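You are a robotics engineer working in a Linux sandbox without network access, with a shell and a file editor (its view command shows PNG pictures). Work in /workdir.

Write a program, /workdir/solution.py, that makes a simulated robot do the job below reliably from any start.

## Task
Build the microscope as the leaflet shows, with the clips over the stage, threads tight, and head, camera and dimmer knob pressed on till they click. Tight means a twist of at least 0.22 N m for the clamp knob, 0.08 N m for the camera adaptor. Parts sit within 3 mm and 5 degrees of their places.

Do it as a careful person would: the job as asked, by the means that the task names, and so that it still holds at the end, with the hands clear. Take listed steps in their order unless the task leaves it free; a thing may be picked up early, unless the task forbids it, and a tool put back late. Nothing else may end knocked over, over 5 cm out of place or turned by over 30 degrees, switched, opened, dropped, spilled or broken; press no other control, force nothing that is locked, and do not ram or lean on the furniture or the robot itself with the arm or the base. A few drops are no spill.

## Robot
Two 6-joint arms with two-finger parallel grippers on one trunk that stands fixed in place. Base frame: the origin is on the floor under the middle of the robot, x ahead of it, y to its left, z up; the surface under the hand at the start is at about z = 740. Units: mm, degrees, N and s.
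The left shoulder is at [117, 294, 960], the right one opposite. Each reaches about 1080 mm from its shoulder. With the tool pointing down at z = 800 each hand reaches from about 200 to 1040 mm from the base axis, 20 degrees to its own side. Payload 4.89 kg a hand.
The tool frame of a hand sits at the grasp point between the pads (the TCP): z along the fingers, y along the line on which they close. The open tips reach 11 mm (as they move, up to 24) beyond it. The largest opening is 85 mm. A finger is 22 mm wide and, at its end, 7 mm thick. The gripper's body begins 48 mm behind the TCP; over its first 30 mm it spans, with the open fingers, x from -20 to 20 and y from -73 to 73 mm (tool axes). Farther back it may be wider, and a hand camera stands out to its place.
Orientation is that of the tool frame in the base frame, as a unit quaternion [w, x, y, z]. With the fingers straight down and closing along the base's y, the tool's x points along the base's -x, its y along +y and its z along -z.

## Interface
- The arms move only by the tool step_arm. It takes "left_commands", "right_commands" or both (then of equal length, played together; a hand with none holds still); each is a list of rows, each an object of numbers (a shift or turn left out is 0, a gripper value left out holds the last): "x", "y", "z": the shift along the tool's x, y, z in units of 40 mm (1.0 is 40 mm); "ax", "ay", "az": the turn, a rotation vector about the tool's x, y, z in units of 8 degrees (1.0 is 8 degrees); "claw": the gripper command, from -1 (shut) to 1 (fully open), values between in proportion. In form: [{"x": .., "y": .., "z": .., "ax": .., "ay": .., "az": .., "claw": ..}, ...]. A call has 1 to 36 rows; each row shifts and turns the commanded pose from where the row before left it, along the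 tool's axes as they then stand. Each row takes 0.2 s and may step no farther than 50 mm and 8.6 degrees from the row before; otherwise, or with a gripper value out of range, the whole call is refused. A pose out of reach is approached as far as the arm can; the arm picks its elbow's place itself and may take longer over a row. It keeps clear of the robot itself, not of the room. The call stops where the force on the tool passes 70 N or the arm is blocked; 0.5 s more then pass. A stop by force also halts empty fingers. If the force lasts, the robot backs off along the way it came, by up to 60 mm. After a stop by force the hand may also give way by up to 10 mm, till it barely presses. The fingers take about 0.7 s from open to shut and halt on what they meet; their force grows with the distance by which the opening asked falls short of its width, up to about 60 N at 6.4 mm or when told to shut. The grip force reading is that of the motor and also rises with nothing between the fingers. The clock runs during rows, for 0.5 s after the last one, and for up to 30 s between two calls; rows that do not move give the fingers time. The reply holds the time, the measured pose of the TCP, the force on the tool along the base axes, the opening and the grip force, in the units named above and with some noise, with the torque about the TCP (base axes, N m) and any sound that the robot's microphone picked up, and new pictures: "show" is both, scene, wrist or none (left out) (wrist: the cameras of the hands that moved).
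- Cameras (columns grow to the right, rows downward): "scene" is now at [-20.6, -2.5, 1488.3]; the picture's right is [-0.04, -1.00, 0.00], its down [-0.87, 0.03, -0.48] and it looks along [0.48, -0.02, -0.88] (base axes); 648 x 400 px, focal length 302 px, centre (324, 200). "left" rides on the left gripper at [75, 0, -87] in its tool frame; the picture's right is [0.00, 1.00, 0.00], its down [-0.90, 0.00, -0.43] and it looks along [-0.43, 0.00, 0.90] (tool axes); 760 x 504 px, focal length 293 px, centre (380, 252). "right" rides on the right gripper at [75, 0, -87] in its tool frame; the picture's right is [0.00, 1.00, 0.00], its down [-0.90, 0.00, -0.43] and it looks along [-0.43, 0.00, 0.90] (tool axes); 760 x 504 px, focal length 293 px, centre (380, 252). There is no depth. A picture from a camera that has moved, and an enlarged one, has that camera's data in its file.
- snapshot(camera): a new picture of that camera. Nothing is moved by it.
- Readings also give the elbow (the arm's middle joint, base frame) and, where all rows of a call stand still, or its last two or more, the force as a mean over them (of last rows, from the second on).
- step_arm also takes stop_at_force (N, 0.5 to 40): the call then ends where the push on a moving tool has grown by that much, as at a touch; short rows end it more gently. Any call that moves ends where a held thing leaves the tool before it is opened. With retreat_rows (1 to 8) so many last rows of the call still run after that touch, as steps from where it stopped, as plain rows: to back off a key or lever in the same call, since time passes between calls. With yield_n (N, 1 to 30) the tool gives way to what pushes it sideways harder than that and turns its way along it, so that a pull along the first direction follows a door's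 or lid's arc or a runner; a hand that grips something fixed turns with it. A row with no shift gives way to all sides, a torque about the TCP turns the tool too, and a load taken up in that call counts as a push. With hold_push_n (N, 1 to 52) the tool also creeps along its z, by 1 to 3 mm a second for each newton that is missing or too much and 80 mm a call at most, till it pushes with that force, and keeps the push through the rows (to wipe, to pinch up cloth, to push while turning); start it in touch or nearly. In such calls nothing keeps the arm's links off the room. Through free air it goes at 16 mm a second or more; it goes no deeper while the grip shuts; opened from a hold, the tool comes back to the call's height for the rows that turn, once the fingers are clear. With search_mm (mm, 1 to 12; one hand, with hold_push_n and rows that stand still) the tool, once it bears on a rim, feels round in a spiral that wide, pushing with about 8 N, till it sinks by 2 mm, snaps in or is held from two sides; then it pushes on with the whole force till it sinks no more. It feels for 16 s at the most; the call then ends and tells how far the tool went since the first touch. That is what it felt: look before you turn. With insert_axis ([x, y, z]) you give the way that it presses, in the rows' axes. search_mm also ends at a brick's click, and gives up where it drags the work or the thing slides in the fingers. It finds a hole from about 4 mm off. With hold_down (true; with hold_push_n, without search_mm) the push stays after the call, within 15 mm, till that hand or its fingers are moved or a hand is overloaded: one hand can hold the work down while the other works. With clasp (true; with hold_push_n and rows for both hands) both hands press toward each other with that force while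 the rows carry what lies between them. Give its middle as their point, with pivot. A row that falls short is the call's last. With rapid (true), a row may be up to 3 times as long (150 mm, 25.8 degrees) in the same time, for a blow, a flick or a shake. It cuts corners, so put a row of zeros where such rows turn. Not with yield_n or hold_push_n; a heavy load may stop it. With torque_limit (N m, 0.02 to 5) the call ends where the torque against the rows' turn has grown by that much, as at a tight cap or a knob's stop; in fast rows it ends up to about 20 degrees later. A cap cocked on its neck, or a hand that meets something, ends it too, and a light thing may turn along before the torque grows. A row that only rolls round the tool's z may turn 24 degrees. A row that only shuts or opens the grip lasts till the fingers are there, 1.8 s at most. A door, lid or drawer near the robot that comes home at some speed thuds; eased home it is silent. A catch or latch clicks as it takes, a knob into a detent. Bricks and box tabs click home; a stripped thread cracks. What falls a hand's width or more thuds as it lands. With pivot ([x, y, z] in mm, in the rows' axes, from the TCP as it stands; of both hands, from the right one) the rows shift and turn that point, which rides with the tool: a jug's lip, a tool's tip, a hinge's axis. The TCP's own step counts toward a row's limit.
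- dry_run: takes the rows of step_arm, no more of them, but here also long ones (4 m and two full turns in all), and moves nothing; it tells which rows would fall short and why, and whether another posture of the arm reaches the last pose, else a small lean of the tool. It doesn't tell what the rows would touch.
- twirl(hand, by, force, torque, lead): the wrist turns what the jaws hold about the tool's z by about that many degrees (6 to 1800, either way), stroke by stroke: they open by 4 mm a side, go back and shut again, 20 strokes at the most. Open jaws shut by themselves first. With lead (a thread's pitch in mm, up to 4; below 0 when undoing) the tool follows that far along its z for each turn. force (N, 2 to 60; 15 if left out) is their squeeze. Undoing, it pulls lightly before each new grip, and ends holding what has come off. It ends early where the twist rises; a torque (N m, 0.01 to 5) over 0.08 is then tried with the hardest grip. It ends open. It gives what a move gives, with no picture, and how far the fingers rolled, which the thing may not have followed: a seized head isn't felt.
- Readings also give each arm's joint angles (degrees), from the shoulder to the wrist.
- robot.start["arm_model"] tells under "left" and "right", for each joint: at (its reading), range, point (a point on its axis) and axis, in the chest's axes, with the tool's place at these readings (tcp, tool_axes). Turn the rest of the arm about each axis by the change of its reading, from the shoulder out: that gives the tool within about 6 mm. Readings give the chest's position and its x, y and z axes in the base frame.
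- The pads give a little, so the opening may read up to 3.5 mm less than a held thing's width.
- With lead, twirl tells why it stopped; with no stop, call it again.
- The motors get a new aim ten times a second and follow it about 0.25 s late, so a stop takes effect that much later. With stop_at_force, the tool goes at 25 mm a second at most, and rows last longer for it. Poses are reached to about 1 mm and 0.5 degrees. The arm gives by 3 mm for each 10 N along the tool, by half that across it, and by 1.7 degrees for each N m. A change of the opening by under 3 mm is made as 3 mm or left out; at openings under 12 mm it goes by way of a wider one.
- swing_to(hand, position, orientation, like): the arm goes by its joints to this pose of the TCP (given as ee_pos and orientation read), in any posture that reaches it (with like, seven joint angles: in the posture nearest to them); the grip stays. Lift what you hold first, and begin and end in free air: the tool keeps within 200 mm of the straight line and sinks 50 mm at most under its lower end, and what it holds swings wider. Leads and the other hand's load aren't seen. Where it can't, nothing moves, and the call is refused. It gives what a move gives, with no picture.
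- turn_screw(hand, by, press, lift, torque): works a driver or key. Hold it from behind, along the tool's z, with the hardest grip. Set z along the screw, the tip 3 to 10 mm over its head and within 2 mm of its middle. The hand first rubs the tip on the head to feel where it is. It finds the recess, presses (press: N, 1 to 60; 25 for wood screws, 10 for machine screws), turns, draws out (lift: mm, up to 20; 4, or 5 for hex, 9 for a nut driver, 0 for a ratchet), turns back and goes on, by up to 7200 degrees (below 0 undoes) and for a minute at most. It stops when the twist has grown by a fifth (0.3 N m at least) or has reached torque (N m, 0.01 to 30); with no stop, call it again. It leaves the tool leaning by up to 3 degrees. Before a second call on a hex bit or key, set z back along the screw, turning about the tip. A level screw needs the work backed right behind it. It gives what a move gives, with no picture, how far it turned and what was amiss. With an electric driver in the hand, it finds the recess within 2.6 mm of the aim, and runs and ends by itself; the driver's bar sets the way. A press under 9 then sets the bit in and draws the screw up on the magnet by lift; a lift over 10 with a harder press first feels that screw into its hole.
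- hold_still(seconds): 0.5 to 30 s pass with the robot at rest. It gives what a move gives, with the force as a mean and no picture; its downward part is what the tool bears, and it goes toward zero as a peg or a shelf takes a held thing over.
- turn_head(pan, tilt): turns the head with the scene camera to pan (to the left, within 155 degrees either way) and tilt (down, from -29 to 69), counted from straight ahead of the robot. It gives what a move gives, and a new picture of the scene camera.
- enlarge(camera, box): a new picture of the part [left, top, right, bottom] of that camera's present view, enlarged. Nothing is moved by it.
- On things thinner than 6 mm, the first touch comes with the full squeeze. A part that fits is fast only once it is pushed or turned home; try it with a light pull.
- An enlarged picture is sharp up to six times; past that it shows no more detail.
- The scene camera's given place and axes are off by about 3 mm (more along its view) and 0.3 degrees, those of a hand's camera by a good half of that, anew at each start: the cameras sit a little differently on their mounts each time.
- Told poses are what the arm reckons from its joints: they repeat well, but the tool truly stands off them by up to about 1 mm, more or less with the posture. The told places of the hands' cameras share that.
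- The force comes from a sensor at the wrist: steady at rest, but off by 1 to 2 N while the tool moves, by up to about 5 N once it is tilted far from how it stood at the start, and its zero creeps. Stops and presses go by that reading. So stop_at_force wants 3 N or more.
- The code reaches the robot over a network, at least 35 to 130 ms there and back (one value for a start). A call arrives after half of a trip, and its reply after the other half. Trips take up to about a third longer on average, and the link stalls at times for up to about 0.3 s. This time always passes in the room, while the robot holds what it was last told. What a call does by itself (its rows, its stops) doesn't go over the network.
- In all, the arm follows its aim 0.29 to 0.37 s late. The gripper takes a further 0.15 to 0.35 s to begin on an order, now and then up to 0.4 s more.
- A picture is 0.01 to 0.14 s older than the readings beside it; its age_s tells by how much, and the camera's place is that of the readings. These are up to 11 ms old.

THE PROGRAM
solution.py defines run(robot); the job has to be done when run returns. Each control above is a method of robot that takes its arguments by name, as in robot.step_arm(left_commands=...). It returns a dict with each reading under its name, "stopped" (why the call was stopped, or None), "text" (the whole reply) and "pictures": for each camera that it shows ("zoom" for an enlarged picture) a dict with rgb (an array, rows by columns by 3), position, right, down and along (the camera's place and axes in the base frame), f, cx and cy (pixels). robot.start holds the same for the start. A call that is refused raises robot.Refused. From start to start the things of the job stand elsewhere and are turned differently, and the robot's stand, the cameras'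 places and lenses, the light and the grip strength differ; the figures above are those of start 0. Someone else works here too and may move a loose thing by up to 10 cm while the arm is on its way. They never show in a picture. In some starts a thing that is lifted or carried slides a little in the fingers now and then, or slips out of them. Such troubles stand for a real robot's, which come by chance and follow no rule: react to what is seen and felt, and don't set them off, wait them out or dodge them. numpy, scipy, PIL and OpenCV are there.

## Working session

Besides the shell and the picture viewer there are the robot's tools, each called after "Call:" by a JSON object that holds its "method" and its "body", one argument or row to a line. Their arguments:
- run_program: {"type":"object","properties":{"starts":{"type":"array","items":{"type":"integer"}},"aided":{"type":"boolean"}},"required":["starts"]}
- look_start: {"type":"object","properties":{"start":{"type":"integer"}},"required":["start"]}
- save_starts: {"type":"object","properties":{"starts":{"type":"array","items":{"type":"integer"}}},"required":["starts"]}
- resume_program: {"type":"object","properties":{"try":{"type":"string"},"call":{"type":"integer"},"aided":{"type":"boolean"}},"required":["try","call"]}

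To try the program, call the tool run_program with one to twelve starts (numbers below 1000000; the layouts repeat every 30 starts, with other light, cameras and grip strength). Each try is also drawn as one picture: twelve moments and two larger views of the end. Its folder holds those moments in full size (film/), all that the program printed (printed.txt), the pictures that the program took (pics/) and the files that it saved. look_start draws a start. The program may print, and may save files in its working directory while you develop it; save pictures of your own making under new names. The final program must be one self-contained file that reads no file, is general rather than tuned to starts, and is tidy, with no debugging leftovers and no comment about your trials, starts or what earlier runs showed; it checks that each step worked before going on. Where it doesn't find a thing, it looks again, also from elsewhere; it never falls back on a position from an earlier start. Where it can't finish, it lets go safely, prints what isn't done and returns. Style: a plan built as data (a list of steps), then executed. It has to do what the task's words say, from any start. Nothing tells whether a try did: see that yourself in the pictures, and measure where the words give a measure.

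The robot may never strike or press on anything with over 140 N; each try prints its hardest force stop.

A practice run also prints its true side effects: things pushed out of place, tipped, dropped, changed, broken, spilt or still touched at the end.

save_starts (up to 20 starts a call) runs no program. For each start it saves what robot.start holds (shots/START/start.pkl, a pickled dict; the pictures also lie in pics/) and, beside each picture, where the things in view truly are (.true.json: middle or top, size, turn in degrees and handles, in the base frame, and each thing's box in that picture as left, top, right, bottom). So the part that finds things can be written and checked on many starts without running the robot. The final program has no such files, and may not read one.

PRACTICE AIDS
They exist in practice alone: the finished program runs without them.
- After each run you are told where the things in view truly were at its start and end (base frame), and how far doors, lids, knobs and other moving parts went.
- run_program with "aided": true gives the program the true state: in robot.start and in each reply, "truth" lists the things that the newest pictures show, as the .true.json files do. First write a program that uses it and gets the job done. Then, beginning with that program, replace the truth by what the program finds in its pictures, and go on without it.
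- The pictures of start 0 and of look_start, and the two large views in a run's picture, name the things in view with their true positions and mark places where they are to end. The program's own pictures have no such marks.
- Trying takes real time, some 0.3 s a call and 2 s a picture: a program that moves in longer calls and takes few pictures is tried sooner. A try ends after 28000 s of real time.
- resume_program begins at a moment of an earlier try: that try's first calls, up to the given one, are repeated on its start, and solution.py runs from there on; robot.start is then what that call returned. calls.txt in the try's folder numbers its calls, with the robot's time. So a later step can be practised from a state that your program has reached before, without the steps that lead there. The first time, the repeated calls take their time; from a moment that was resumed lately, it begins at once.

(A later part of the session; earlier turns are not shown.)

Call:
{"method": "run_program", "body": {
  "starts": [20,21,22,23,24],
  "aided": false
}}

```text
start 20: the program ran to its end; ended at 2011 s after 863 calls; force stops 0; side effects: none; picture: runs/025_start20/film.png
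truly, at the start (base frame, mm): stage plate middle [369.0, 116.0, 756.0], turned -50.0 degrees; stage clip middle [469.0, 175.0, 756.0], turned 5.0 degrees; stage clip middle [331.0, 187.0, 756.0], turned -75.0 degrees; long spacer middle [341.0, -10.0, 770.0], turned -122.0 degrees; short spacer middle [521.0, 105.0, 758.0], turned -119.0 degrees; ring light middle [567.0, 180.0, 764.0], turned -90.0 degrees; focus arm middle [567.0, 253.0, 768.0], turned -90.0 degrees; column washer middle [630.0, 116.0, 754.0], turned -41.0 degrees; zoom body middle [445.0, -170.0, 787.0], turned -90.0 degrees; eye tube middle [327.0, -101.0, 769.0], turned 7.0 degrees; eyepiece middle [420.0, -245.0, 770.0], turned -90.0 degrees; eye cup middle [310.0, -176.0, 755.0], turned -156.0 degrees; eye tube middle [364.0, -317.0, 769.0], turned 20.0 degrees; eyepiece middle [535.0, -331.0, 768.0], turned -85.0 degrees; eye cup middle [342.0, -254.0, 759.0], turned 17.0 degrees; dimmer knob middle [523.0, -124.0, 757.0], turned 173.0 degrees
truly, at the end (base frame, mm): stage plate middle [504.0, -15.0, 774.0], turned -49.0 degrees; stage clip middle [526.0, 17.0, 776.0], turned 145.0 degrees; stage clip middle [517.0, -53.0, 776.0], turned 20.0 degrees; long spacer middle [598.0, -28.0, 792.0], turned 172.0 degrees; short spacer middle [598.0, -28.0, 848.0], turned -98.0 degrees; ring light middle [545.0, -20.0, 826.0], turned -98.0 degrees; focus arm middle [547.0, -20.0, 874.0], turned -98.0 degrees; column washer middle [599.0, -28.0, 896.0], turned -46.0 degrees; zoom body middle [504.0, -20.0, 871.0], turned -98.0 degrees; eye tube middle [493.0, 22.0, 941.0], turned 7.0 degrees; eyepiece middle [492.0, 22.0, 963.0], turned -83.0 degrees; eye cup middle [492.0, 22.0, 982.0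], turned 168.0 degrees; eye tube middle [483.0, -46.0, 941.0], turned 17.0 degrees; eyepiece middle [483.0, -46.0, 963.0], turned -82.0 degrees; eye cup middle [483.0, -46.0, 982.0], turned 20.0 degrees; dimmer knob middle [443.0, -57.0, 780.0], turned 170.0 degrees
The microscope is built.

start 21: the program ran to its end; ended at 1890 s after 828 calls; force stops 0; side effects: none; picture: runs/025_start21/film.png
truly, at the start (base frame, mm): stage plate middle [355.0, 75.0, 756.0], turned -94.0 degrees; stage clip middle [397.0, 286.0, 756.0], turned -44.0 degrees; stage clip middle [410.0, 234.0, 756.0], turned -40.0 degrees; long spacer middle [460.0, 150.0, 770.0], turned -90.0 degrees; short spacer middle [456.0, 206.0, 758.0], turned 87.0 degrees; ring light middle [566.0, 230.0, 764.0], turned -90.0 degrees; focus arm middle [500.0, 347.0, 768.0], turned -144.0 degrees; column washer middle [631.0, 307.0, 754.0], turned -107.0 degrees; zoom body middle [451.0, -133.0, 787.0], turned 176.0 degrees; eye tube middle [522.0, -192.0, 769.0], turned -163.0 degrees; eyepiece middle [345.0, -80.0, 768.0], turned -10.0 degrees; eye cup middle [313.0, -285.0, 755.0], turned 153.0 degrees; eye tube middle [713.0, -275.0, 769.0], turned -92.0 degrees; eyepiece middle [311.0, -173.0, 758.0], turned -15.0 degrees; eye cup middle [339.0, -24.0, 759.0], turned -30.0 degrees; dimmer knob middle [481.0, -300.0, 747.0], turned 29.0 degrees
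truly, at the end (base frame, mm): stage plate middle [493.0, 26.0, 774.0], turned -85.0 degrees; stage clip middle [512.0, -9.0, 776.0], turned 28.0 degrees; stage clip middle [511.0, 62.0, 776.0], turned 153.0 degrees; long spacer middle [589.0, 27.0, 792.0], turned -89.0 degrees; short spacer middle [589.0, 27.0, 848.0], turned 91.0 degrees; ring light middle [535.0, 26.0, 826.0], turned -89.0 degrees; focus arm middle [537.0, 26.0, 874.0], turned -89.0 degrees; column washer middle [590.0, 27.0, 896.0], turned -121.0 degrees; zoom body middle [494.0, 20.0, 871.0], turned -89.0 degrees; eye tube middle [477.0, 60.0, 941.0], turned -162.0 degrees; eyepiece middle [477.0, 60.0, 963.0], turned -8.0 degrees; eye cup middle [478.0, -9.0, 982.0], turned -138.0 degrees; eye tube middle [479.0, -9.0, 941.0], turned -97.0 degrees; eyepiece middle [478.0, -9.0, 963.0], turned -22.0 degrees; eye cup middle [477.0, 60.0, 982.0], turned -26.0 degrees; dimmer knob middle [439.0, -25.0, 780.0], turned 28.0 degrees
The microscope is built.

start 22: the program ran to its end; ended at 2445 s after 1028 calls; force stops 0; side effects: none; picture: runs/025_start22/film.png
truly, at the start (base frame, mm): stage plate middle [238.0, 143.0, 756.0], turned -34.0 degrees; stage clip middle [244.0, 277.0, 756.0], turned 124.0 degrees; stage clip middle [228.0, 359.0, 753.0], turned -36.0 degrees; long spacer middle [520.0, 193.0, 770.0], turned -14.0 degrees; short spacer middle [449.0, 215.0, 758.0], turned 104.0 degrees; ring light middle [466.0, 280.0, 764.0], turned -90.0 degrees; focus arm middle [467.0, 353.0, 768.0], turned -90.0 degrees; column washer middle [360.0, 387.0, 754.0], turned 35.0 degrees; zoom body middle [602.0, -100.0, 787.0], turned -176.0 degrees; eye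 tube middle [437.0, -188.0, 769.0], turned 11.0 degrees; eyepiece middle [359.0, -328.0, 753.0], turned -163.0 degrees; eye cup middle [282.0, -151.0, 759.0], turned 96.0 degrees; eye tube middle [288.0, -219.0, 769.0], turned 148.0 degrees; eyepiece middle [268.0, 42.0, 768.0], turned -120.0 degrees; eye cup middle [245.0, -249.0, 755.0], turned 138.0 degrees; dimmer knob middle [199.0, -120.0, 750.0], turned 89.0 degrees
truly, at the end (base frame, mm): stage plate middle [396.0, 75.0, 774.0], turned -39.0 degrees; stage clip middle [412.0, 110.0, 776.0], turned 153.0 degrees; stage clip middle [413.0, 40.0, 776.0], turned 25.0 degrees; long spacer middle [490.0, 75.0, 792.0], turned 0.0 degrees; short spacer middle [490.0, 75.0, 848.0], turned 90.0 degrees; ring light middle [436.0, 75.0, 826.0], turned -90.0 degrees; focus arm middle [438.0, 75.0, 874.0], turned -90.0 degrees; column washer middle [490.0, 75.0, 896.0], turned 42.0 degrees; zoom body middle [395.0, 69.0, 871.0], turned -89.0 degrees; eye tube middle [379.0, 109.0, 941.0], turned 11.0 degrees; eyepiece middle [380.0, 41.0, 963.0], turned -21.0 degrees; eye cup middle [379.0, 109.0, 982.0], turned 83.0 degrees; eye tube middle [380.0, 41.0, 941.0], turned 143.0 degrees; eyepiece middle [379.0, 109.0, 963.0], turned -131.0 degrees; eye cup middle [380.0, 41.0, 982.0], turned 141.0 degrees; dimmer knob middle [340.0, 25.0, 780.0], turned 76.0 degrees
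The microscope is built.

start 23: the program ran to its end; ended at 1964 s after 811 calls; force stops 0; side effects: none; picture: runs/025_start23/film.png
truly, at the start (base frame, mm): stage plate middle [287.0, 119.0, 756.0], turned -36.0 degrees; stage clip middle [277.0, 278.0, 756.0], turned -166.0 degrees; stage clip middle [214.0, 235.0, 748.0], turned 3.0 degrees; long spacer middle [360.0, 100.0, 770.0], turned -90.0 degrees; short spacer middle [435.0, 100.0, 758.0], turned -90.0 degrees; ring light middle [466.0, 180.0, 764.0], turned -90.0 degrees; focus arm middle [467.0, 253.0, 768.0], turned -90.0 degrees; column washer middle [510.0, 100.0, 754.0], turned -90.0 degrees; zoom body middle [243.0, 3.0, 787.0], turned 165.0 degrees; eye tube middle [346.0, -172.0, 769.0], turned -34.0 degrees; eyepiece middle [269.0, -335.0, 768.0], turned -13.0 degrees; eye cup middle [225.0, -268.0, 759.0], turned 1.0 degrees; eye tube middle [262.0, -86.0, 769.0], turned -172.0 degrees; eyepiece middle [515.0, -265.0, 768.0], turned -39.0 degrees; eye cup middle [361.0, -349.0, 756.0], turned 136.0 degrees; dimmer knob middle [237.0, -159.0, 757.0], turned -114.0 degrees
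truly, at the end (base frame, mm): stage plate middle [395.0, -25.0, 774.0], turned -39.0 degrees; stage clip middle [413.0, 10.0, 776.0], turned 152.0 degrees; stage clip middle [413.0, -60.0, 776.0], turned 28.0 degrees; long spacer middle [490.0, -25.0, 792.0], turned -90.0 degrees; short spacer middle [490.0, -25.0, 848.0], turned -90.0 degrees; ring light middle [437.0, -25.0, 826.0], turned -90.0 degrees; focus arm middle [438.0, -25.0, 874.0], turned -90.0 degrees; column washer middle [491.0, -25.0, 896.0], turned -108.0 degrees; zoom body middle [395.0, -31.0, 871.0], turned -90.0 degrees; eye tube middle [379.0, -59.0, 941.0], turned -30.0 degrees; eyepiece middle [379.0, -60.0, 963.0], turned -15.0 degrees; eye cup middle [379.0, 9.0, 982.0], turned 3.0 degrees; eye tube middle [379.0, 9.0, 941.0], turned -170.0 degrees; eyepiece middle [379.0, 9.0, 963.0], turned -46.0 degrees; eye cup middle [379.0, -60.0, 982.0], turned 115.0 degrees; dimmer knob middle [340.0, -75.0, 780.0], turned -55.0 degrees
The microscope is built.

start 24: the program ran to its end; ended at 6225 s after 2609 calls; force stops 2, the hardest at 84 N; side effects: none; picture: runs/025_start24/film.png
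truly, at the start (base frame, mm): stage plate middle [252.0, 165.0, 756.0], turned -88.0 degrees; stage clip middle [328.0, 293.0, 756.0], turned -44.0 degrees; stage clip middle [308.0, 240.0, 756.0], turned 33.0 degrees; long spacer middle [267.0, -92.0, 770.0], turned -69.0 degrees; short spacer middle [441.0, -94.0, 758.0], turned 9.0 degrees; ring light middle [467.0, 230.0, 764.0], turned -90.0 degrees; focus arm middle [458.0, 336.0, 768.0], turned -84.0 degrees; column washer middle [447.0, 145.0, 754.0], turned 115.0 degrees; zoom body middle [258.0, -324.0, 765.0], turned -81.0 degrees; eye tube middle [497.0, -202.0, 769.0], turned 108.0 degrees; eyepiece middle [335.0, -365.0, 758.0], turned 78.0 degrees; eye cup middle [265.0, 92.0, 759.0], turned 151.0 degrees; eye tube middle [340.0, -120.0, 769.0], turned -131.0 degrees; eyepiece middle [263.0, -34.0, 768.0], turned -138.0 degrees; eye cup middle [428.0, -151.0, 759.0], turned 6.0 degrees; dimmer knob middle [210.0, 8.0, 750.0], turned 85.0 degrees
truly, at the end (base frame, mm): stage plate middle [398.0, 27.0, 774.0], turned -71.0 degrees; stage clip middle [415.0, -8.0, 776.0], turned 22.0 degrees; stage clip middle [416.0, 62.0, 776.0], turned 149.0 degrees; long spacer middle [493.0, 23.0, 792.0], turned -92.0 degrees; short spacer middle [493.0, 23.0, 848.0], turned -2.0 degrees; ring light middle [439.0, 26.0, 826.0], turned -92.0 degrees; focus arm middle [441.0, 26.0, 874.0], turned -92.0 degrees; column washer middle [493.0, 23.0, 896.0], turned 118.0 degrees; zoom body middle [398.0, 22.0, 871.0], turned -92.0 degrees; eye tube middle [381.0, -7.0, 941.0], turned 108.0 degrees; eyepiece middle [381.0, -7.0, 963.0], turned -2.0 degrees; eye cup middle [381.0, 26.0, 955.0], turned -165.0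 degrees; eye tube middle [383.0, 62.0, 941.0], turned -130.0 degrees; eyepiece middle [383.0, 61.0, 963.0], turned -131.0 degrees; eye cup middle [383.0, 62.0, 982.0], turned -2.0 degrees; dimmer knob middle [341.0, -20.0, 780.0], turned 28.0 degrees
Stopped: the right hand was held up on its way. Not done: right eye cup.
```

```bash
cd /workdir && ls runs/025_start24 | head; ls runs/025_start24/pics | wc -l; head -n 5 runs/025_start24/calls.txt | cut -c1-300; wc runs/025_start24/calls.txt; cat runs/025_start24/printed.txt
```

```text
calls.txt
film
film.png
pics
printed.txt
solution.py
2156
1 1.2 s step_arm
2 2.7 s step_arm
3 4.8 s step_arm
4 7.5 s step_arm
5 8.6 s turn_head
 2609 10436 57337 runs/025_start24/calls.txt
Stopped: the right hand was held up on its way. Not done: right eye cup.
```

View /workdir/runs/025_start24/film.png

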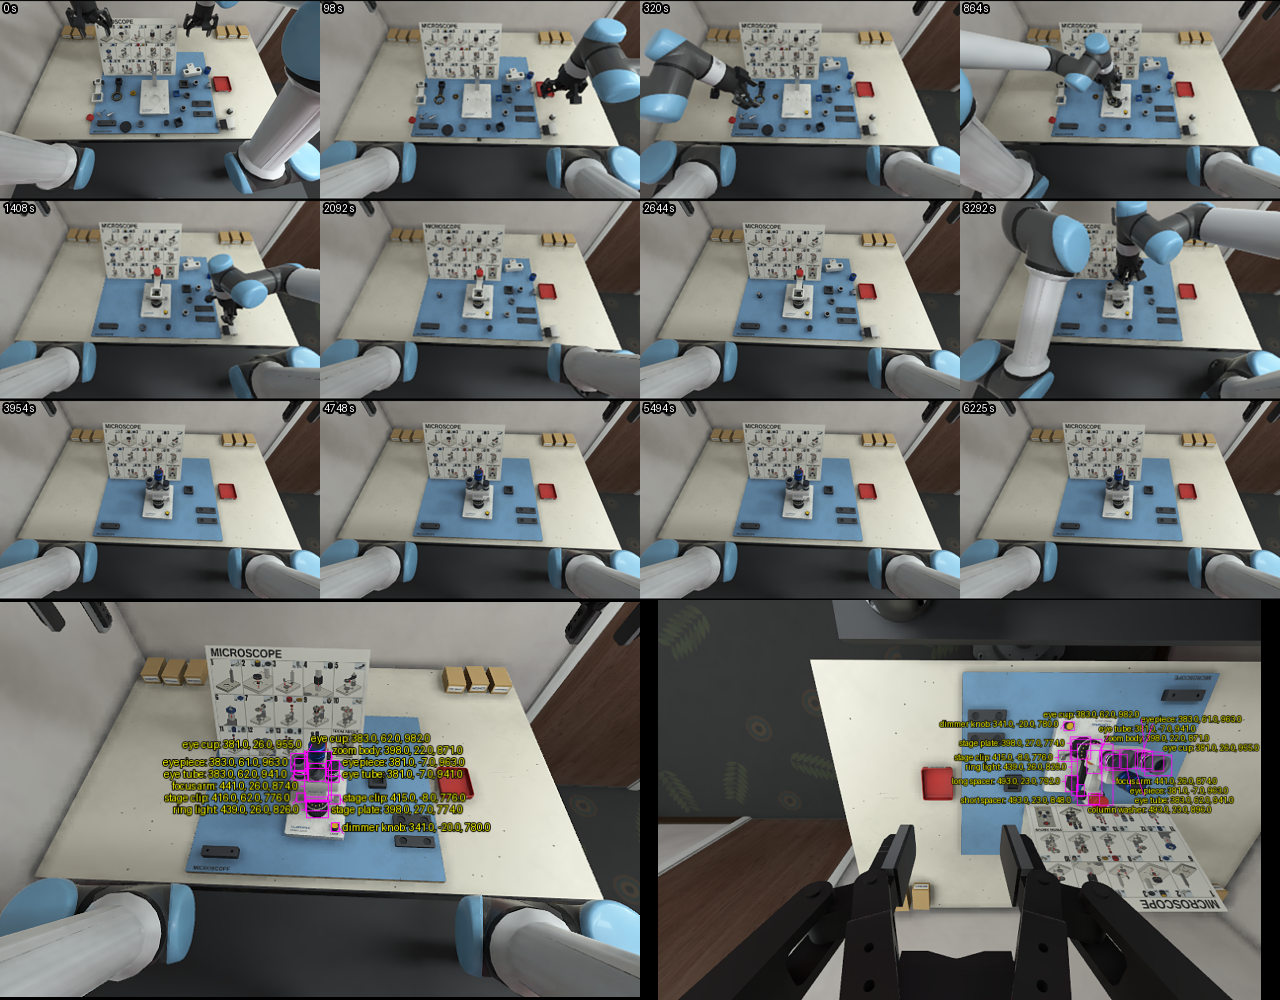

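```bash
cd /workdir && ls runs/025_start24/pics | head -8; ls runs/025_start24/pics | tail -4; cat runs/025_start24/pics/$(ls runs/025_start24/pics | grep json | tail -1); echo; awk '{print $4}' runs/025_start24/calls.txt | sort | uniq -c; grep -n twirl runs/025_start24/calls.txt; cat dev/hooks.py | cut -c1-260; cat tile.py
```

```text
000_left.json
000_left.png
000_right.json
000_right.png
000_scene.json
000_scene.png
006_scene.json
006_scene.png
998_zoom.json
998_zoom.png
999_zoom.json
999_zoom.png
{"position": [-17.6, 2.6, 1491.5], "right": [0.0389, -0.9992, 0.0], "down": [-0.8509, -0.0332, -0.5242], "along": [0.5238, 0.0204, -0.8516], "f": 911.5, "cx": 594.8, "cy": 86.2, "age_s": 0.044}
   1053 enlarge
   1530 step_arm
     22 turn_head
      4 twirl
547:547 1248.2 s twirl
548:548 1315.4 s twirl
549:549 1355.0 s twirl
1180:1180 3127.3 s twirl
import pickle,time,os,json,traceback,re
np.set_printoptions(precision=2,suppress=True,linewidth=200)
_K=int(os.getcwd().split('start')[-1]);_CFG=json.load(open('/workdir/tmp/cfg.json'));_LOG=open('log.txt','w');_N=[0,0];_T0=time.time();_TR=[]
def _f(w): return f'{w:.2f}' if isinstance(w,(float,np.floating)) else '('+' '.join(map(_f,w))+')' if isinstance(w,tuple) else str(w)
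def _log(*w): print(*map(_f,w),file=_LOG,flush=True)
_call=Rig.call
def call(self,control,**a):
    _N[0]+=1;r=_call(self,control,**a)
    if control not in('enlarge','turn_head'):
        opts={k:v for k,v in a.items() if not k.endswith('commands') and k!='insert_axis'}
        open('texts.txt','a').write(f'#{_N[0]} {control} {opts}\n{r["text"]}\n')
        extra=[l for l in r['text'].split('\n') if l.strip() and not re.match(r'(t|left_[\w ]*|right_[\w ]*|chest [\w ]*|head pan, tilt):',l)]
        extra=[l for l in extra if not re.match(r'(Executed|Played) \d+ (of \d+ )?rows?\.$',l)]
        extra=[l for l in extra if not re.search('joints allow|changed by as much|stops so far',l)]
        if extra: _log('   #',_N[0],control,*opts.values(),'|',' / '.join(extra)[:520])
    return r
Rig.call=call
def _overlay(view,bodies):
    im=(255*(view.rgb/255.)**.75).astype('u1')
    for b,c in zip(bodies,[(255,0,255)]+[(0,255,0)]*60):
        t=Trace(b,view,[s for s in bodies if s is not b],1,250)
        if t.count:
            for p in view.project(apply(b.T,t.local))[0]: cv2.circle(im,(int(p[0]*16),int(p[1]*16)),20,c,-1,cv2.LINE_AA,4)
    return im
def _state(self):
    return dict(furniture=[(b.shape.name,b.T) for b in self.furniture],loose=[(b.shape.name,b.T) for b in self.loose],built={k:(b.shape.name,b.T) for k,b in self.built.items()},
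      mounts=[(c.mount,c.tint,c.seat) for c in(self.head,self.arms[0].camera,self.arms[1].camera)],aims=[a.aim for a in self.arms],todo=[s.name for s in self.todo],call=_N[0],
      loads=[a.load and (a.load.shape.name,a.load.T) for a in self.arms],state={k:x for k,x in self.state.items() if k not in('pictures','text','truth')})
def note(self,*words,views=(),bodies=(),move=None,prior=None):
    if move is not None:
        m=move;words+=(m.arm.side,'w',m.hold.width,'open',m.opening,'cost',m.cost,'slants',slant_of(np.array([m.start@m.grasp,m.goal@m.grasp])).round(),'tip',apply(m.grasp,[0,0,tip_reach(m.hold.width)]).round(1),'cam',round(heading((m.goal@m.grasp)[:3,0])),'to
    if words[0]=='inspect': words+=(bodies[0].middle.round(1),round(angle(bodies[0].T[:3,2],Z),1))
    if words[0] in('load','check','hover','inspect') and len(bodies):
        c=[t for t in self.state.get('truth') or [] if t['name']==bodies[0].shape.name and 'centre' in t];mid=sum(bodies[0].bounds)/2
        if c: t=min(c,key=lambda t:np.linalg.norm(mid-t['centre']));words+=('ERR',(mid-t['centre']).round(1),'tilt',round(angle(bodies[0].T[:3,2],Z)),t.get('tilt'),*(['yaw',round(wrap(heading(bodies[0].T[:3,0])-t.get('yaw',t.get('turn',0))-90,bodies[0].shape.s
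    if len(views):
        _N[1]+=1;words+=(f'[{_N[1]}]',)
        for i,v in enumerate(views):
            im=_overlay(v,list(bodies));cv2.putText(im,f'{_N[1]} {words[0]} {self.todo[0].name if self.todo else ""}',(5,28),0,.9,(255,255,0),2);cv2.imwrite(f'n{_N[1]:03d}_{i}.jpg',im[:,:,::-1])
        pickle.dump(dict(words=words,truth=self.state.get('truth'),prior=prior and prior.T,job=_state(self),bodies=[(b.shape.name,b.T) for b in bodies],views=[dict(cam=v.camera.name,png=cv2.imencode('.png',v.rgb)[1],told=v.told,f=v.f,centre=v.centre,screens=[(
    _log(f' {self.state["t"]:.0f}s',*words)
    if words[0]=='TROUBLE':
        if not isinstance(words[1],Trouble): _log(''.join(traceback.format_exception(words[1])))
        _TR.append(1);pickle.dump(_state(self),open(f't{len(_TR):02d}.pkl','wb'))
        if len(_TR)>_CFG.get('troubles',10): raise _Enough
Job.note=note
def _restore(job,S):
    B=lambda x:Body(KIT[x[0]],x[1].copy())
    job.furniture=[B(x) for x in S['furniture']];job.loose=[B(x) for x in S['loose']];job.built={k:B(x) for k,x in S['built'].items()}
    for c,(m,t,s) in zip((job.head,job.arms[0].camera,job.arms[1].camera),S['mounts']): c.mount,c.tint,c.seat=m,t,s
    job.todo=[s for s in PLAN if s.name in S['todo']]
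_do=Job.do
class _Enough(BaseException): pass
def do(self,step,part=None):
    if part is not None: _log('== redo',step.name);return _do(self,step,part)
    i=PLAN.index(step);pickle.dump(_state(self),open(f's{i:02d}.pkl','wb'))
    if i>=_CFG.get('stop',99): raise _Enough
    if _CFG.get('bail') and self.state['t']>_CFG['bail']: raise _Enough
    _log(f'== {i} {step.name} call {_N[0]} t {self.state["t"]:.0f} real {time.time()-_T0:.0f}');return _do(self,step)
Job.do=do
_ts=Bench.take_stock
def take_stock(self,names,views=(),spurned=()):
    _TR.append(1) if len(names)<20 else 0
    if len(_TR)>_CFG.get('troubles',10): raise _Enough
    _ts(self,names,views,spurned);_log(' stock',len(self.loose),'of',len(names),f't {self.state["t"]:.0f}',[(p.shape.name,*map(int,p.middle),round(angle(p.T[:3,2],Z))) for p in self.loose if p.T[2,2]<.97],[b.shape.name for b in self.furniture[4:]])
Bench.take_stock=take_stock
_prepare=Job.prepare
def prepare(self):
    path=f'/workdir/tmp/ready{_K}.pkl'
    if _CFG.get('resume'):
        S=pickle.load(open(_CFG['resume'],'rb'));S=S.get('job',S);_restore(self,S);self.state.update(self.robot.real_start);_N[0]=S['call']
        for a,aim in zip(self.arms,S['aims']): a.aim=aim
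    elif _CFG.get('cached') and os.path.exists(path):
        for arm in self.arms: arm.slide(moved(arm.aim,max(0.,1150-arm.aim[2,3])*Z),200)
        self.clear_the_view();_restore(self,pickle.load(open(path,'rb')));self.face(self.middle)
    else:
        _prepare(self);pickle.dump(_state(self),open(path,'wb'))
    if 'only' in _CFG: self.todo=[PLAN[i] for i in _CFG['only']]
Job.prepare=prepare
_sight=Job.sight;_J=dict(_CFG.get('jolt',{}))
def sight(self,arm,part,point):
    if _J.get(str(_K))==PLAN.index(self.todo[0]):
        _J.clear();M=moved(turned(np.eye(4),turn(Z,12),self.base.middle),(50,-40,0));_log('JOLT')
        for b in self.built.values(): b.T=M@b.T
    return _sight(self,arm,part,point)
Job.sight=sight
_review=Job.review;_W=dict(_CFG.get('twist',{}))
def review(self):
    w=_W.get(str(_K))
    if w and len(PLAN)-len(self.todo)==w[0]:
        _W.clear();step=PLAN[w[1]];true=step.seat;part=self.built.pop(step.name);self.loose.append(part);_log('TWIST')
        step.seat=true@turn(Z,w[2]);self.part=part;self.move=None
        try: self.swivel(step)
        except Trouble as e: _log('twist failed',e)
        step.seat=true;self.loose.remove(part);self.built[step.name]=part;part.T=self.seat(step);self.falls.append(self.base.middle)
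    return _review(self)
Job.review=review
_plan=Scheme.plan_move;_C=dict(_CFG.get('cramp',{}));_CN=[0]
def plan_move(self,step,part):
    if _C.get(str(_K))==PLAN.index(step) and _CN[0]<2: _CN[0]+=1;raise Cramped('test')
    return _plan(self,step,part)
Scheme.plan_move=plan_move
_bring=Job.bring;_L={i:u for i,u in _CFG.get('lay',{}).get(str(_K),[])}
def bring(self,step,height=None):
    u=_L.pop(PLAN.index(step),None)
    if u is None: return _bring(self,step,height)
    part=self.part;m=Planner(self,part,[part.T],self.stations(part,align(unit(u),Z),self.free_spots(part),2.),HOVER).best();_log('LAY',u,m and m.cost)
    if m is None: return
    self.take(m);m.arm.slide(moved(m.arm.aim,30*Z),40);self.put_down(m.goal)
Job.bring=bring
_insert=Job.insert;_P={i:u for i,u in _CFG.get('perch',{}).get(str(_K),[])}
def insert(self,step,spin):
    u=_P.pop(PLAN.index(step),None)
    if u is None: return _insert(self,step,spin)
    arm=self.move.arm;goal=shift(*u)@self.seat(step)@spin@inverse(arm.load.T);_log('PERCH',u)
    self.carry(shift(z=45)@goal);arm.slide(goal,20,stop_at_force=4);raise Dropped('test')
Job.insert=insert
_run=run
def run(robot):
    if not _CFG.get('resume'): pickle.dump({k:v for k,v in robot.start.items() if k!='truth'},open('start.pkl','wb'))
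    if _CFG.get('resume'):
        class R:
            start=pickle.load(open(os.path.dirname(_CFG['resume'])+'/start.pkl','rb'));real_start=robot.start;Refused=robot.Refused
            def __getattr__(s,k): return getattr(robot,k)
        r=R()
    else: r=robot
    try: _run(r)
    except _Enough: pass
    except Exception: _log(traceback.format_exc());print(traceback.format_exc()[-300:])
import sys
from PIL import Image
def tile(files,out,cols=2,scale=1.0):
    ims=[Image.open(f).convert('RGB') for f in files]
    ims=[i.resize((int(i.width*scale),int(i.height*scale)),Image.LANCZOS) for i in ims]
    w=max(i.width for i in ims);h=max(i.height for i in ims)
    rows=(len(ims)+cols-1)//cols
    S=Image.new('RGB',(w*cols,h*rows))
    for k,i in enumerate(ims): S.paste(i,((k%cols)*w,(k//cols)*h))
    S.save(out)
if __name__=='__main__':
    tile(sys.argv[4:],sys.argv[1],int(sys.argv[2]),float(sys.argv[3]))
```

```bash
cd /workdir && cat > dev/sheet.py <<'E'
import sys,glob,os,json,cv2,numpy as np
run,a,b=sys.argv[1],int(sys.argv[2]),int(sys.argv[3]);k=int(os.environ.get('K',1));W=int(os.environ.get('W',256));C=int(os.environ.get('C',7))
t={int(l.split()[0]):float(l.split()[1]) for l in open(f'runs/{run}/calls.txt')}
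fs=sorted((int(os.path.basename(f).split('_')[0]),f) for f in glob.glob(f'runs/{run}/pics/*.png'))
fs=[x for x in fs if a<=x[0]<=b][::k]
if len(sys.argv)>4: fs=[x for x in sorted((int(os.path.basename(f).split('_')[0]),f) for f in glob.glob(f'runs/{run}/pics/*.png')) if str(x[0]) in sys.argv[2:]]
H=W*2//3;S=np.zeros((H*((len(fs)+C-1)//C),W*C,3),'u1')
for i,(n,f) in enumerate(fs):
    im=cv2.resize(cv2.imread(f),(W,H),interpolation=cv2.INTER_AREA);im=(255*(im/255.)**.8).astype('u1')
    cv2.putText(im,f'{n} {t.get(n,0):.0f}s',(3,14),0,.5,(0,255,255),2);S[i//C*H:i//C*H+H,i%C*W:i%C*W+W]=im
cv2.imwrite(os.environ.get('O','tmp/a.png'),S);print(len(fs))
E
awk '$2>3500 && $2<4100 {printf "%s:%s:%s ", $1,int($2),substr($4,1,1)}' runs/025_start24/calls.txt | cut -c1-3500
```

```text
1359:3500:s 1360:3502:s 1361:3502:e 1362:3505:s 1363:3505:e 1364:3509:s 1365:3509:e 1366:3515:s 1367:3515:e 1368:3516:s 1369:3518:s 1370:3520:s 1371:3522:s 1372:3525:s 1373:3528:s 1374:3532:s 1375:3533:s 1376:3533:e 1377:3533:e 1378:3534:e 1379:3537:s 1380:3540:s 1381:3542:s 1382:3544:s 1383:3545:s 1384:3545:e 1385:3545:e 1386:3546:e 1387:3553:s 1388:3557:s 1389:3557:e 1390:3560:s 1391:3560:e 1392:3566:s 1393:3566:e 1394:3571:s 1395:3571:e 1396:3572:s 1397:3574:s 1398:3576:s 1399:3578:s 1400:3582:s 1401:3587:s 1402:3588:s 1403:3590:s 1404:3590:e 1405:3590:e 1406:3594:s 1407:3595:e 1408:3595:e 1409:3595:e 1410:3598:s 1411:3598:e 1412:3598:e 1413:3598:e 1414:3603:s 1415:3603:e 1416:3606:s 1417:3606:e 1418:3615:s 1419:3616:s 1420:3616:e 1421:3620:s 1422:3620:e 1423:3626:s 1424:3626:e 1425:3633:s 1426:3633:e 1427:3636:s 1428:3636:e 1429:3638:s 1430:3638:e 1431:3647:s 1432:3648:s 1433:3649:t 1434:3649:e 1435:3649:e 1436:3649:e 1437:3649:e 1438:3653:s 1439:3653:e 1440:3655:s 1441:3655:e 1442:3658:s 1443:3658:e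 1444:3660:s 1445:3660:e 1446:3665:s 1447:3665:e 1448:3667:s 1449:3667:e 1450:3670:s 1451:3674:s 1452:3674:e 1453:3676:s 1454:3676:e 1455:3679:s 1456:3679:e 1457:3682:s 1458:3682:e 1459:3685:s 1460:3685:e 1461:3687:s 1462:3687:e 1463:3689:s 1464:3689:e 1465:3694:s 1466:3694:e 1467:3697:s 1468:3707:s 1469:3707:e 1470:3711:s 1471:3711:e 1472:3717:s 1473:3717:e 1474:3721:s 1475:3721:e 1476:3725:s 1477:3728:s 1478:3728:e 1479:3730:s 1480:3731:e 1481:3733:s 1482:3734:e 1483:3737:s 1484:3737:e 1485:3746:s 1486:3746:e 1487:3752:s 1488:3752:e 1489:3757:s 1490:3757:e 1491:3764:s 1492:3765:s 1493:3767:s 1494:3767:e 1495:3768:e 1496:3768:e 1497:3772:s 1498:3776:s 1499:3776:e 1500:3780:s 1501:3780:e 1502:3785:s 1503:3785:e 1504:3790:s 1505:3790:e 1506:3791:s 1507:3793:s 1508:3795:s 1509:3796:s 1510:3798:s 1511:3802:s 1512:3808:s 1513:3808:e 1514:3808:e 1515:3809:e 1516:3812:s 1517:3814:s 1518:3815:s 1519:3817:s 1520:3819:s 1521:3820:s 1522:3820:e 1523:3820:e 1524:3821:e 1525:3825:s 1526:3828:s 1527:3828:e 1528:3830:s 1529:3830:e 1530:3835:s 1531:3838:s 1532:3838:e 1533:3845:s 1534:3845:e 1535:3849:s 1536:3849:e 1537:3849:e 1538:3849:e 1539:3854:s 1540:3857:s 1541:3857:e 1542:3857:e 1543:3857:e 1544:3861:s 1545:3861:e 1546:3864:s 1547:3864:e 1548:3867:s 1549:3867:e 1550:3875:s 1551:3875:e 1552:3880:s 1553:3880:e 1554:3885:s 1555:3885:e 1556:3888:s 1557:3888:e 1558:3914:s 1559:3914:e 1560:3918:s 1561:3918:e 1562:3923:s 1563:3923:e 1564:3952:s 1565:3953:t 1566:3953:e 1567:3953:e 1568:3953:e 1569:3953:e 1570:3957:s 1571:3957:e 1572:3959:s 1573:3959:e 1574:3962:s 1575:3963:s 1576:3963:e 1577:3965:s 1578:3965:e 1579:3969:s 1580:3969:e 1581:3971:s 1582:3971:e 1583:3974:s 1584:3978:s 1585:3978:e 1586:3980:s 1587:3980:e 1588:3983:s 1589:3983:e 1590:3985:s 1591:3985:e 1592:3989:s 1593:3989:e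 1594:3991:s 1595:3991:e 1596:3993:s 1597:3993:e 1598:3998:s 1599:3998:e 1600:4001:s 1601:4011:s 1602:4011:e 1603:4014:s 1604:4015:e 1605:4020:s 1606:4020:e 1607:4024:s 1608:4024:e 1609:4028:s 1610:4031:s 1611:4031:e 1612:4034:s 1613:4034:e 1614:4037:s 1615:4038:e 1616:4041:s 1617:4041:e 1618:4049:s 1619:4049:e 1620:4052:s 1621:4052:e 1622:4056:s 1623:4056:e 1624:4059:s 1625:4059:e 1626:4063:s 1627:4063:e 1628:4066:s 1629:4066:e 1630:4069:s 1631:4069:e 1632:4074:s 1633:4074:e 1634:4077:s 1635:4077:e 1636:4084:s 1637:4084:s 1638:4089:s 1639:4089:e 1640:4091:s 1641:4092:e 1642:4094:s 1643:4095:s 1644:4095:e 
```

```bash
cd /workdir && W=224 C=8 python dev/sheet.py 025_start24 1495 1565
```

```text
35
```

View /workdir/tmp/a.png

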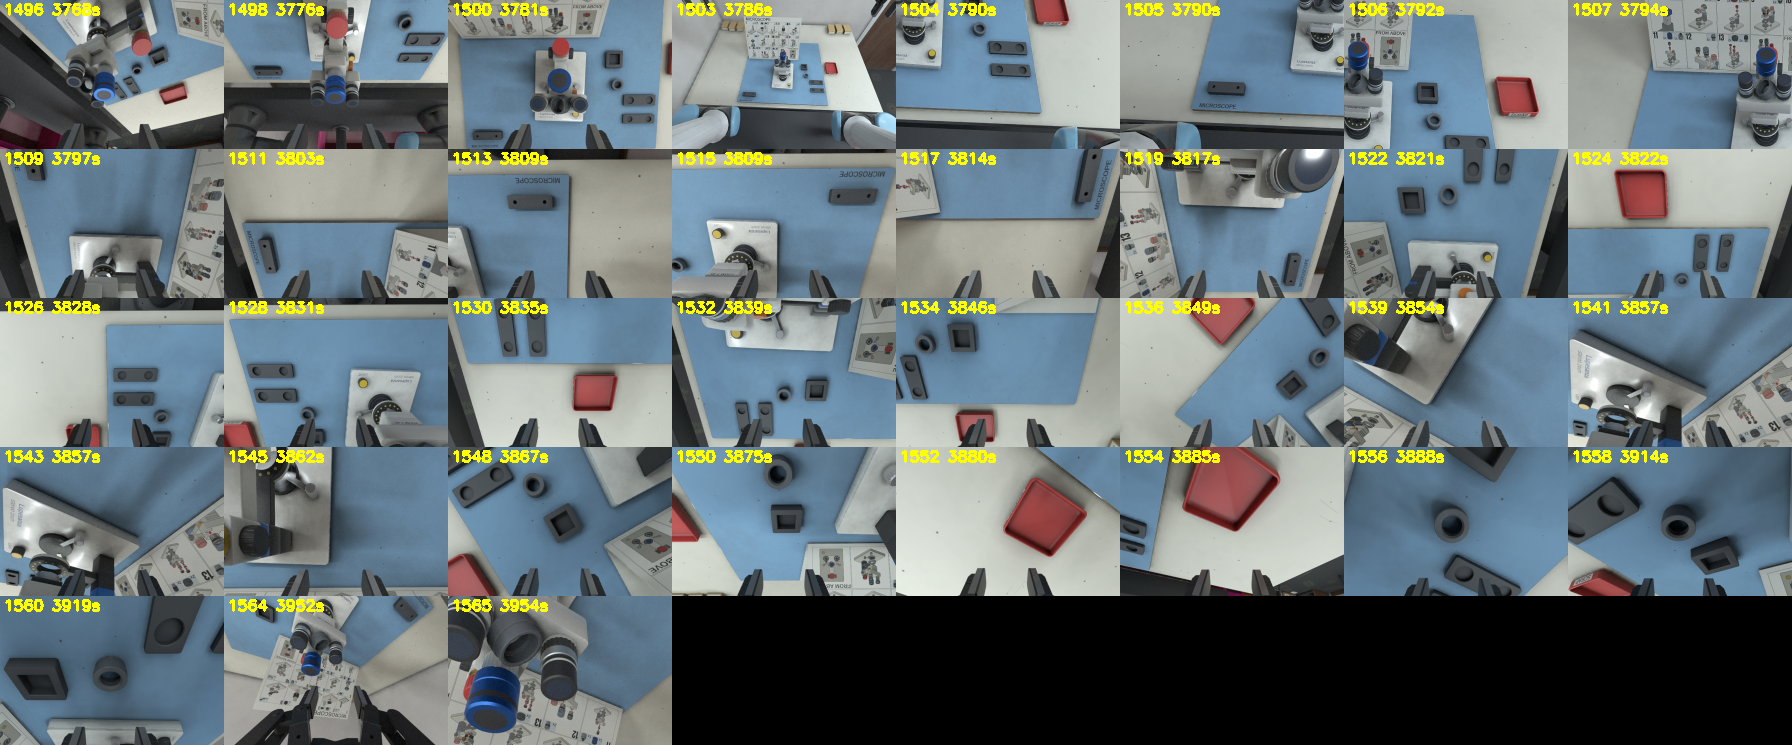

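```bash
cd /workdir && for r in 025_start24 025_start20 025_start22 024_start64; do echo $r calls $(wc -l < runs/$r/calls.txt) lastpic $(ls runs/$r/pics | grep png | sed 's/_.*//' | sort -n | tail -1) npics $(ls runs/$r/pics | grep -c png); done; ls runs/025_start24/pics | grep scene.png | sed 's/_.*//' | sort -n | tr '\n' ' '; echo; grep turn_head runs/025_start24/calls.txt | awk '{printf "%s(%d) ",$1,$2}'; echo; ls runs/025_start24/pics | grep png | sort -n | head -12 | tr '\n' ' '; head -14 runs/025_start24/calls.txt | tr '\n' ';'
```

```text
025_start24 calls 2609 lastpic 2676 npics 1078
025_start20 calls 863 lastpic 922 npics 302
025_start22 calls 1028 lastpic 1090 npics 366
024_start64 calls 1002 lastpic 1065 npics 359
000 006 042 688 774 843 930 997 1064 1503 1636 1719 1786 1865 1928 2007 2086 2166 2266 2336 2421 2536 2615 
5(8) 33(68) 629(1679) 714(1861) 781(2094) 867(2274) 933(2503) 999(2643) 1433(3649) 1565(3953) 1648(4112) 1715(4241) 1794(4436) 1857(4558) 1936(4748) 2015(4945) 2095(5133) 2195(5367) 2265(5493) 2350(5688) 2465(5925) 2544(6111) 
000_left.png 000_right.png 000_scene.png 006_scene.png 007_zoom.png 010_zoom.png 012_zoom.png 015_zoom.png 017_zoom.png 020_zoom.png 022_zoom.png 027_zoom.png 1 1.2 s step_arm;2 2.7 s step_arm;3 4.8 s step_arm;4 7.5 s step_arm;5 8.6 s turn_head;6 8.8 s enlarge;7 15.2 s step_arm;8 15.3 s enlarge;9 19.3 s step_arm;10 19.4 s enlarge;11 23.4 s step_arm;12 23.4 s enlarge;13 27.4 s step_arm;14 27.4 s enlarge;
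```

```bash
cd /workdir && W=300 C=6 python dev/sheet.py 025_start24 1452 1501 && O=tmp/b.png W=300 C=6 python dev/sheet.py 025_start24 1564 1636
```

```text
23
34
```

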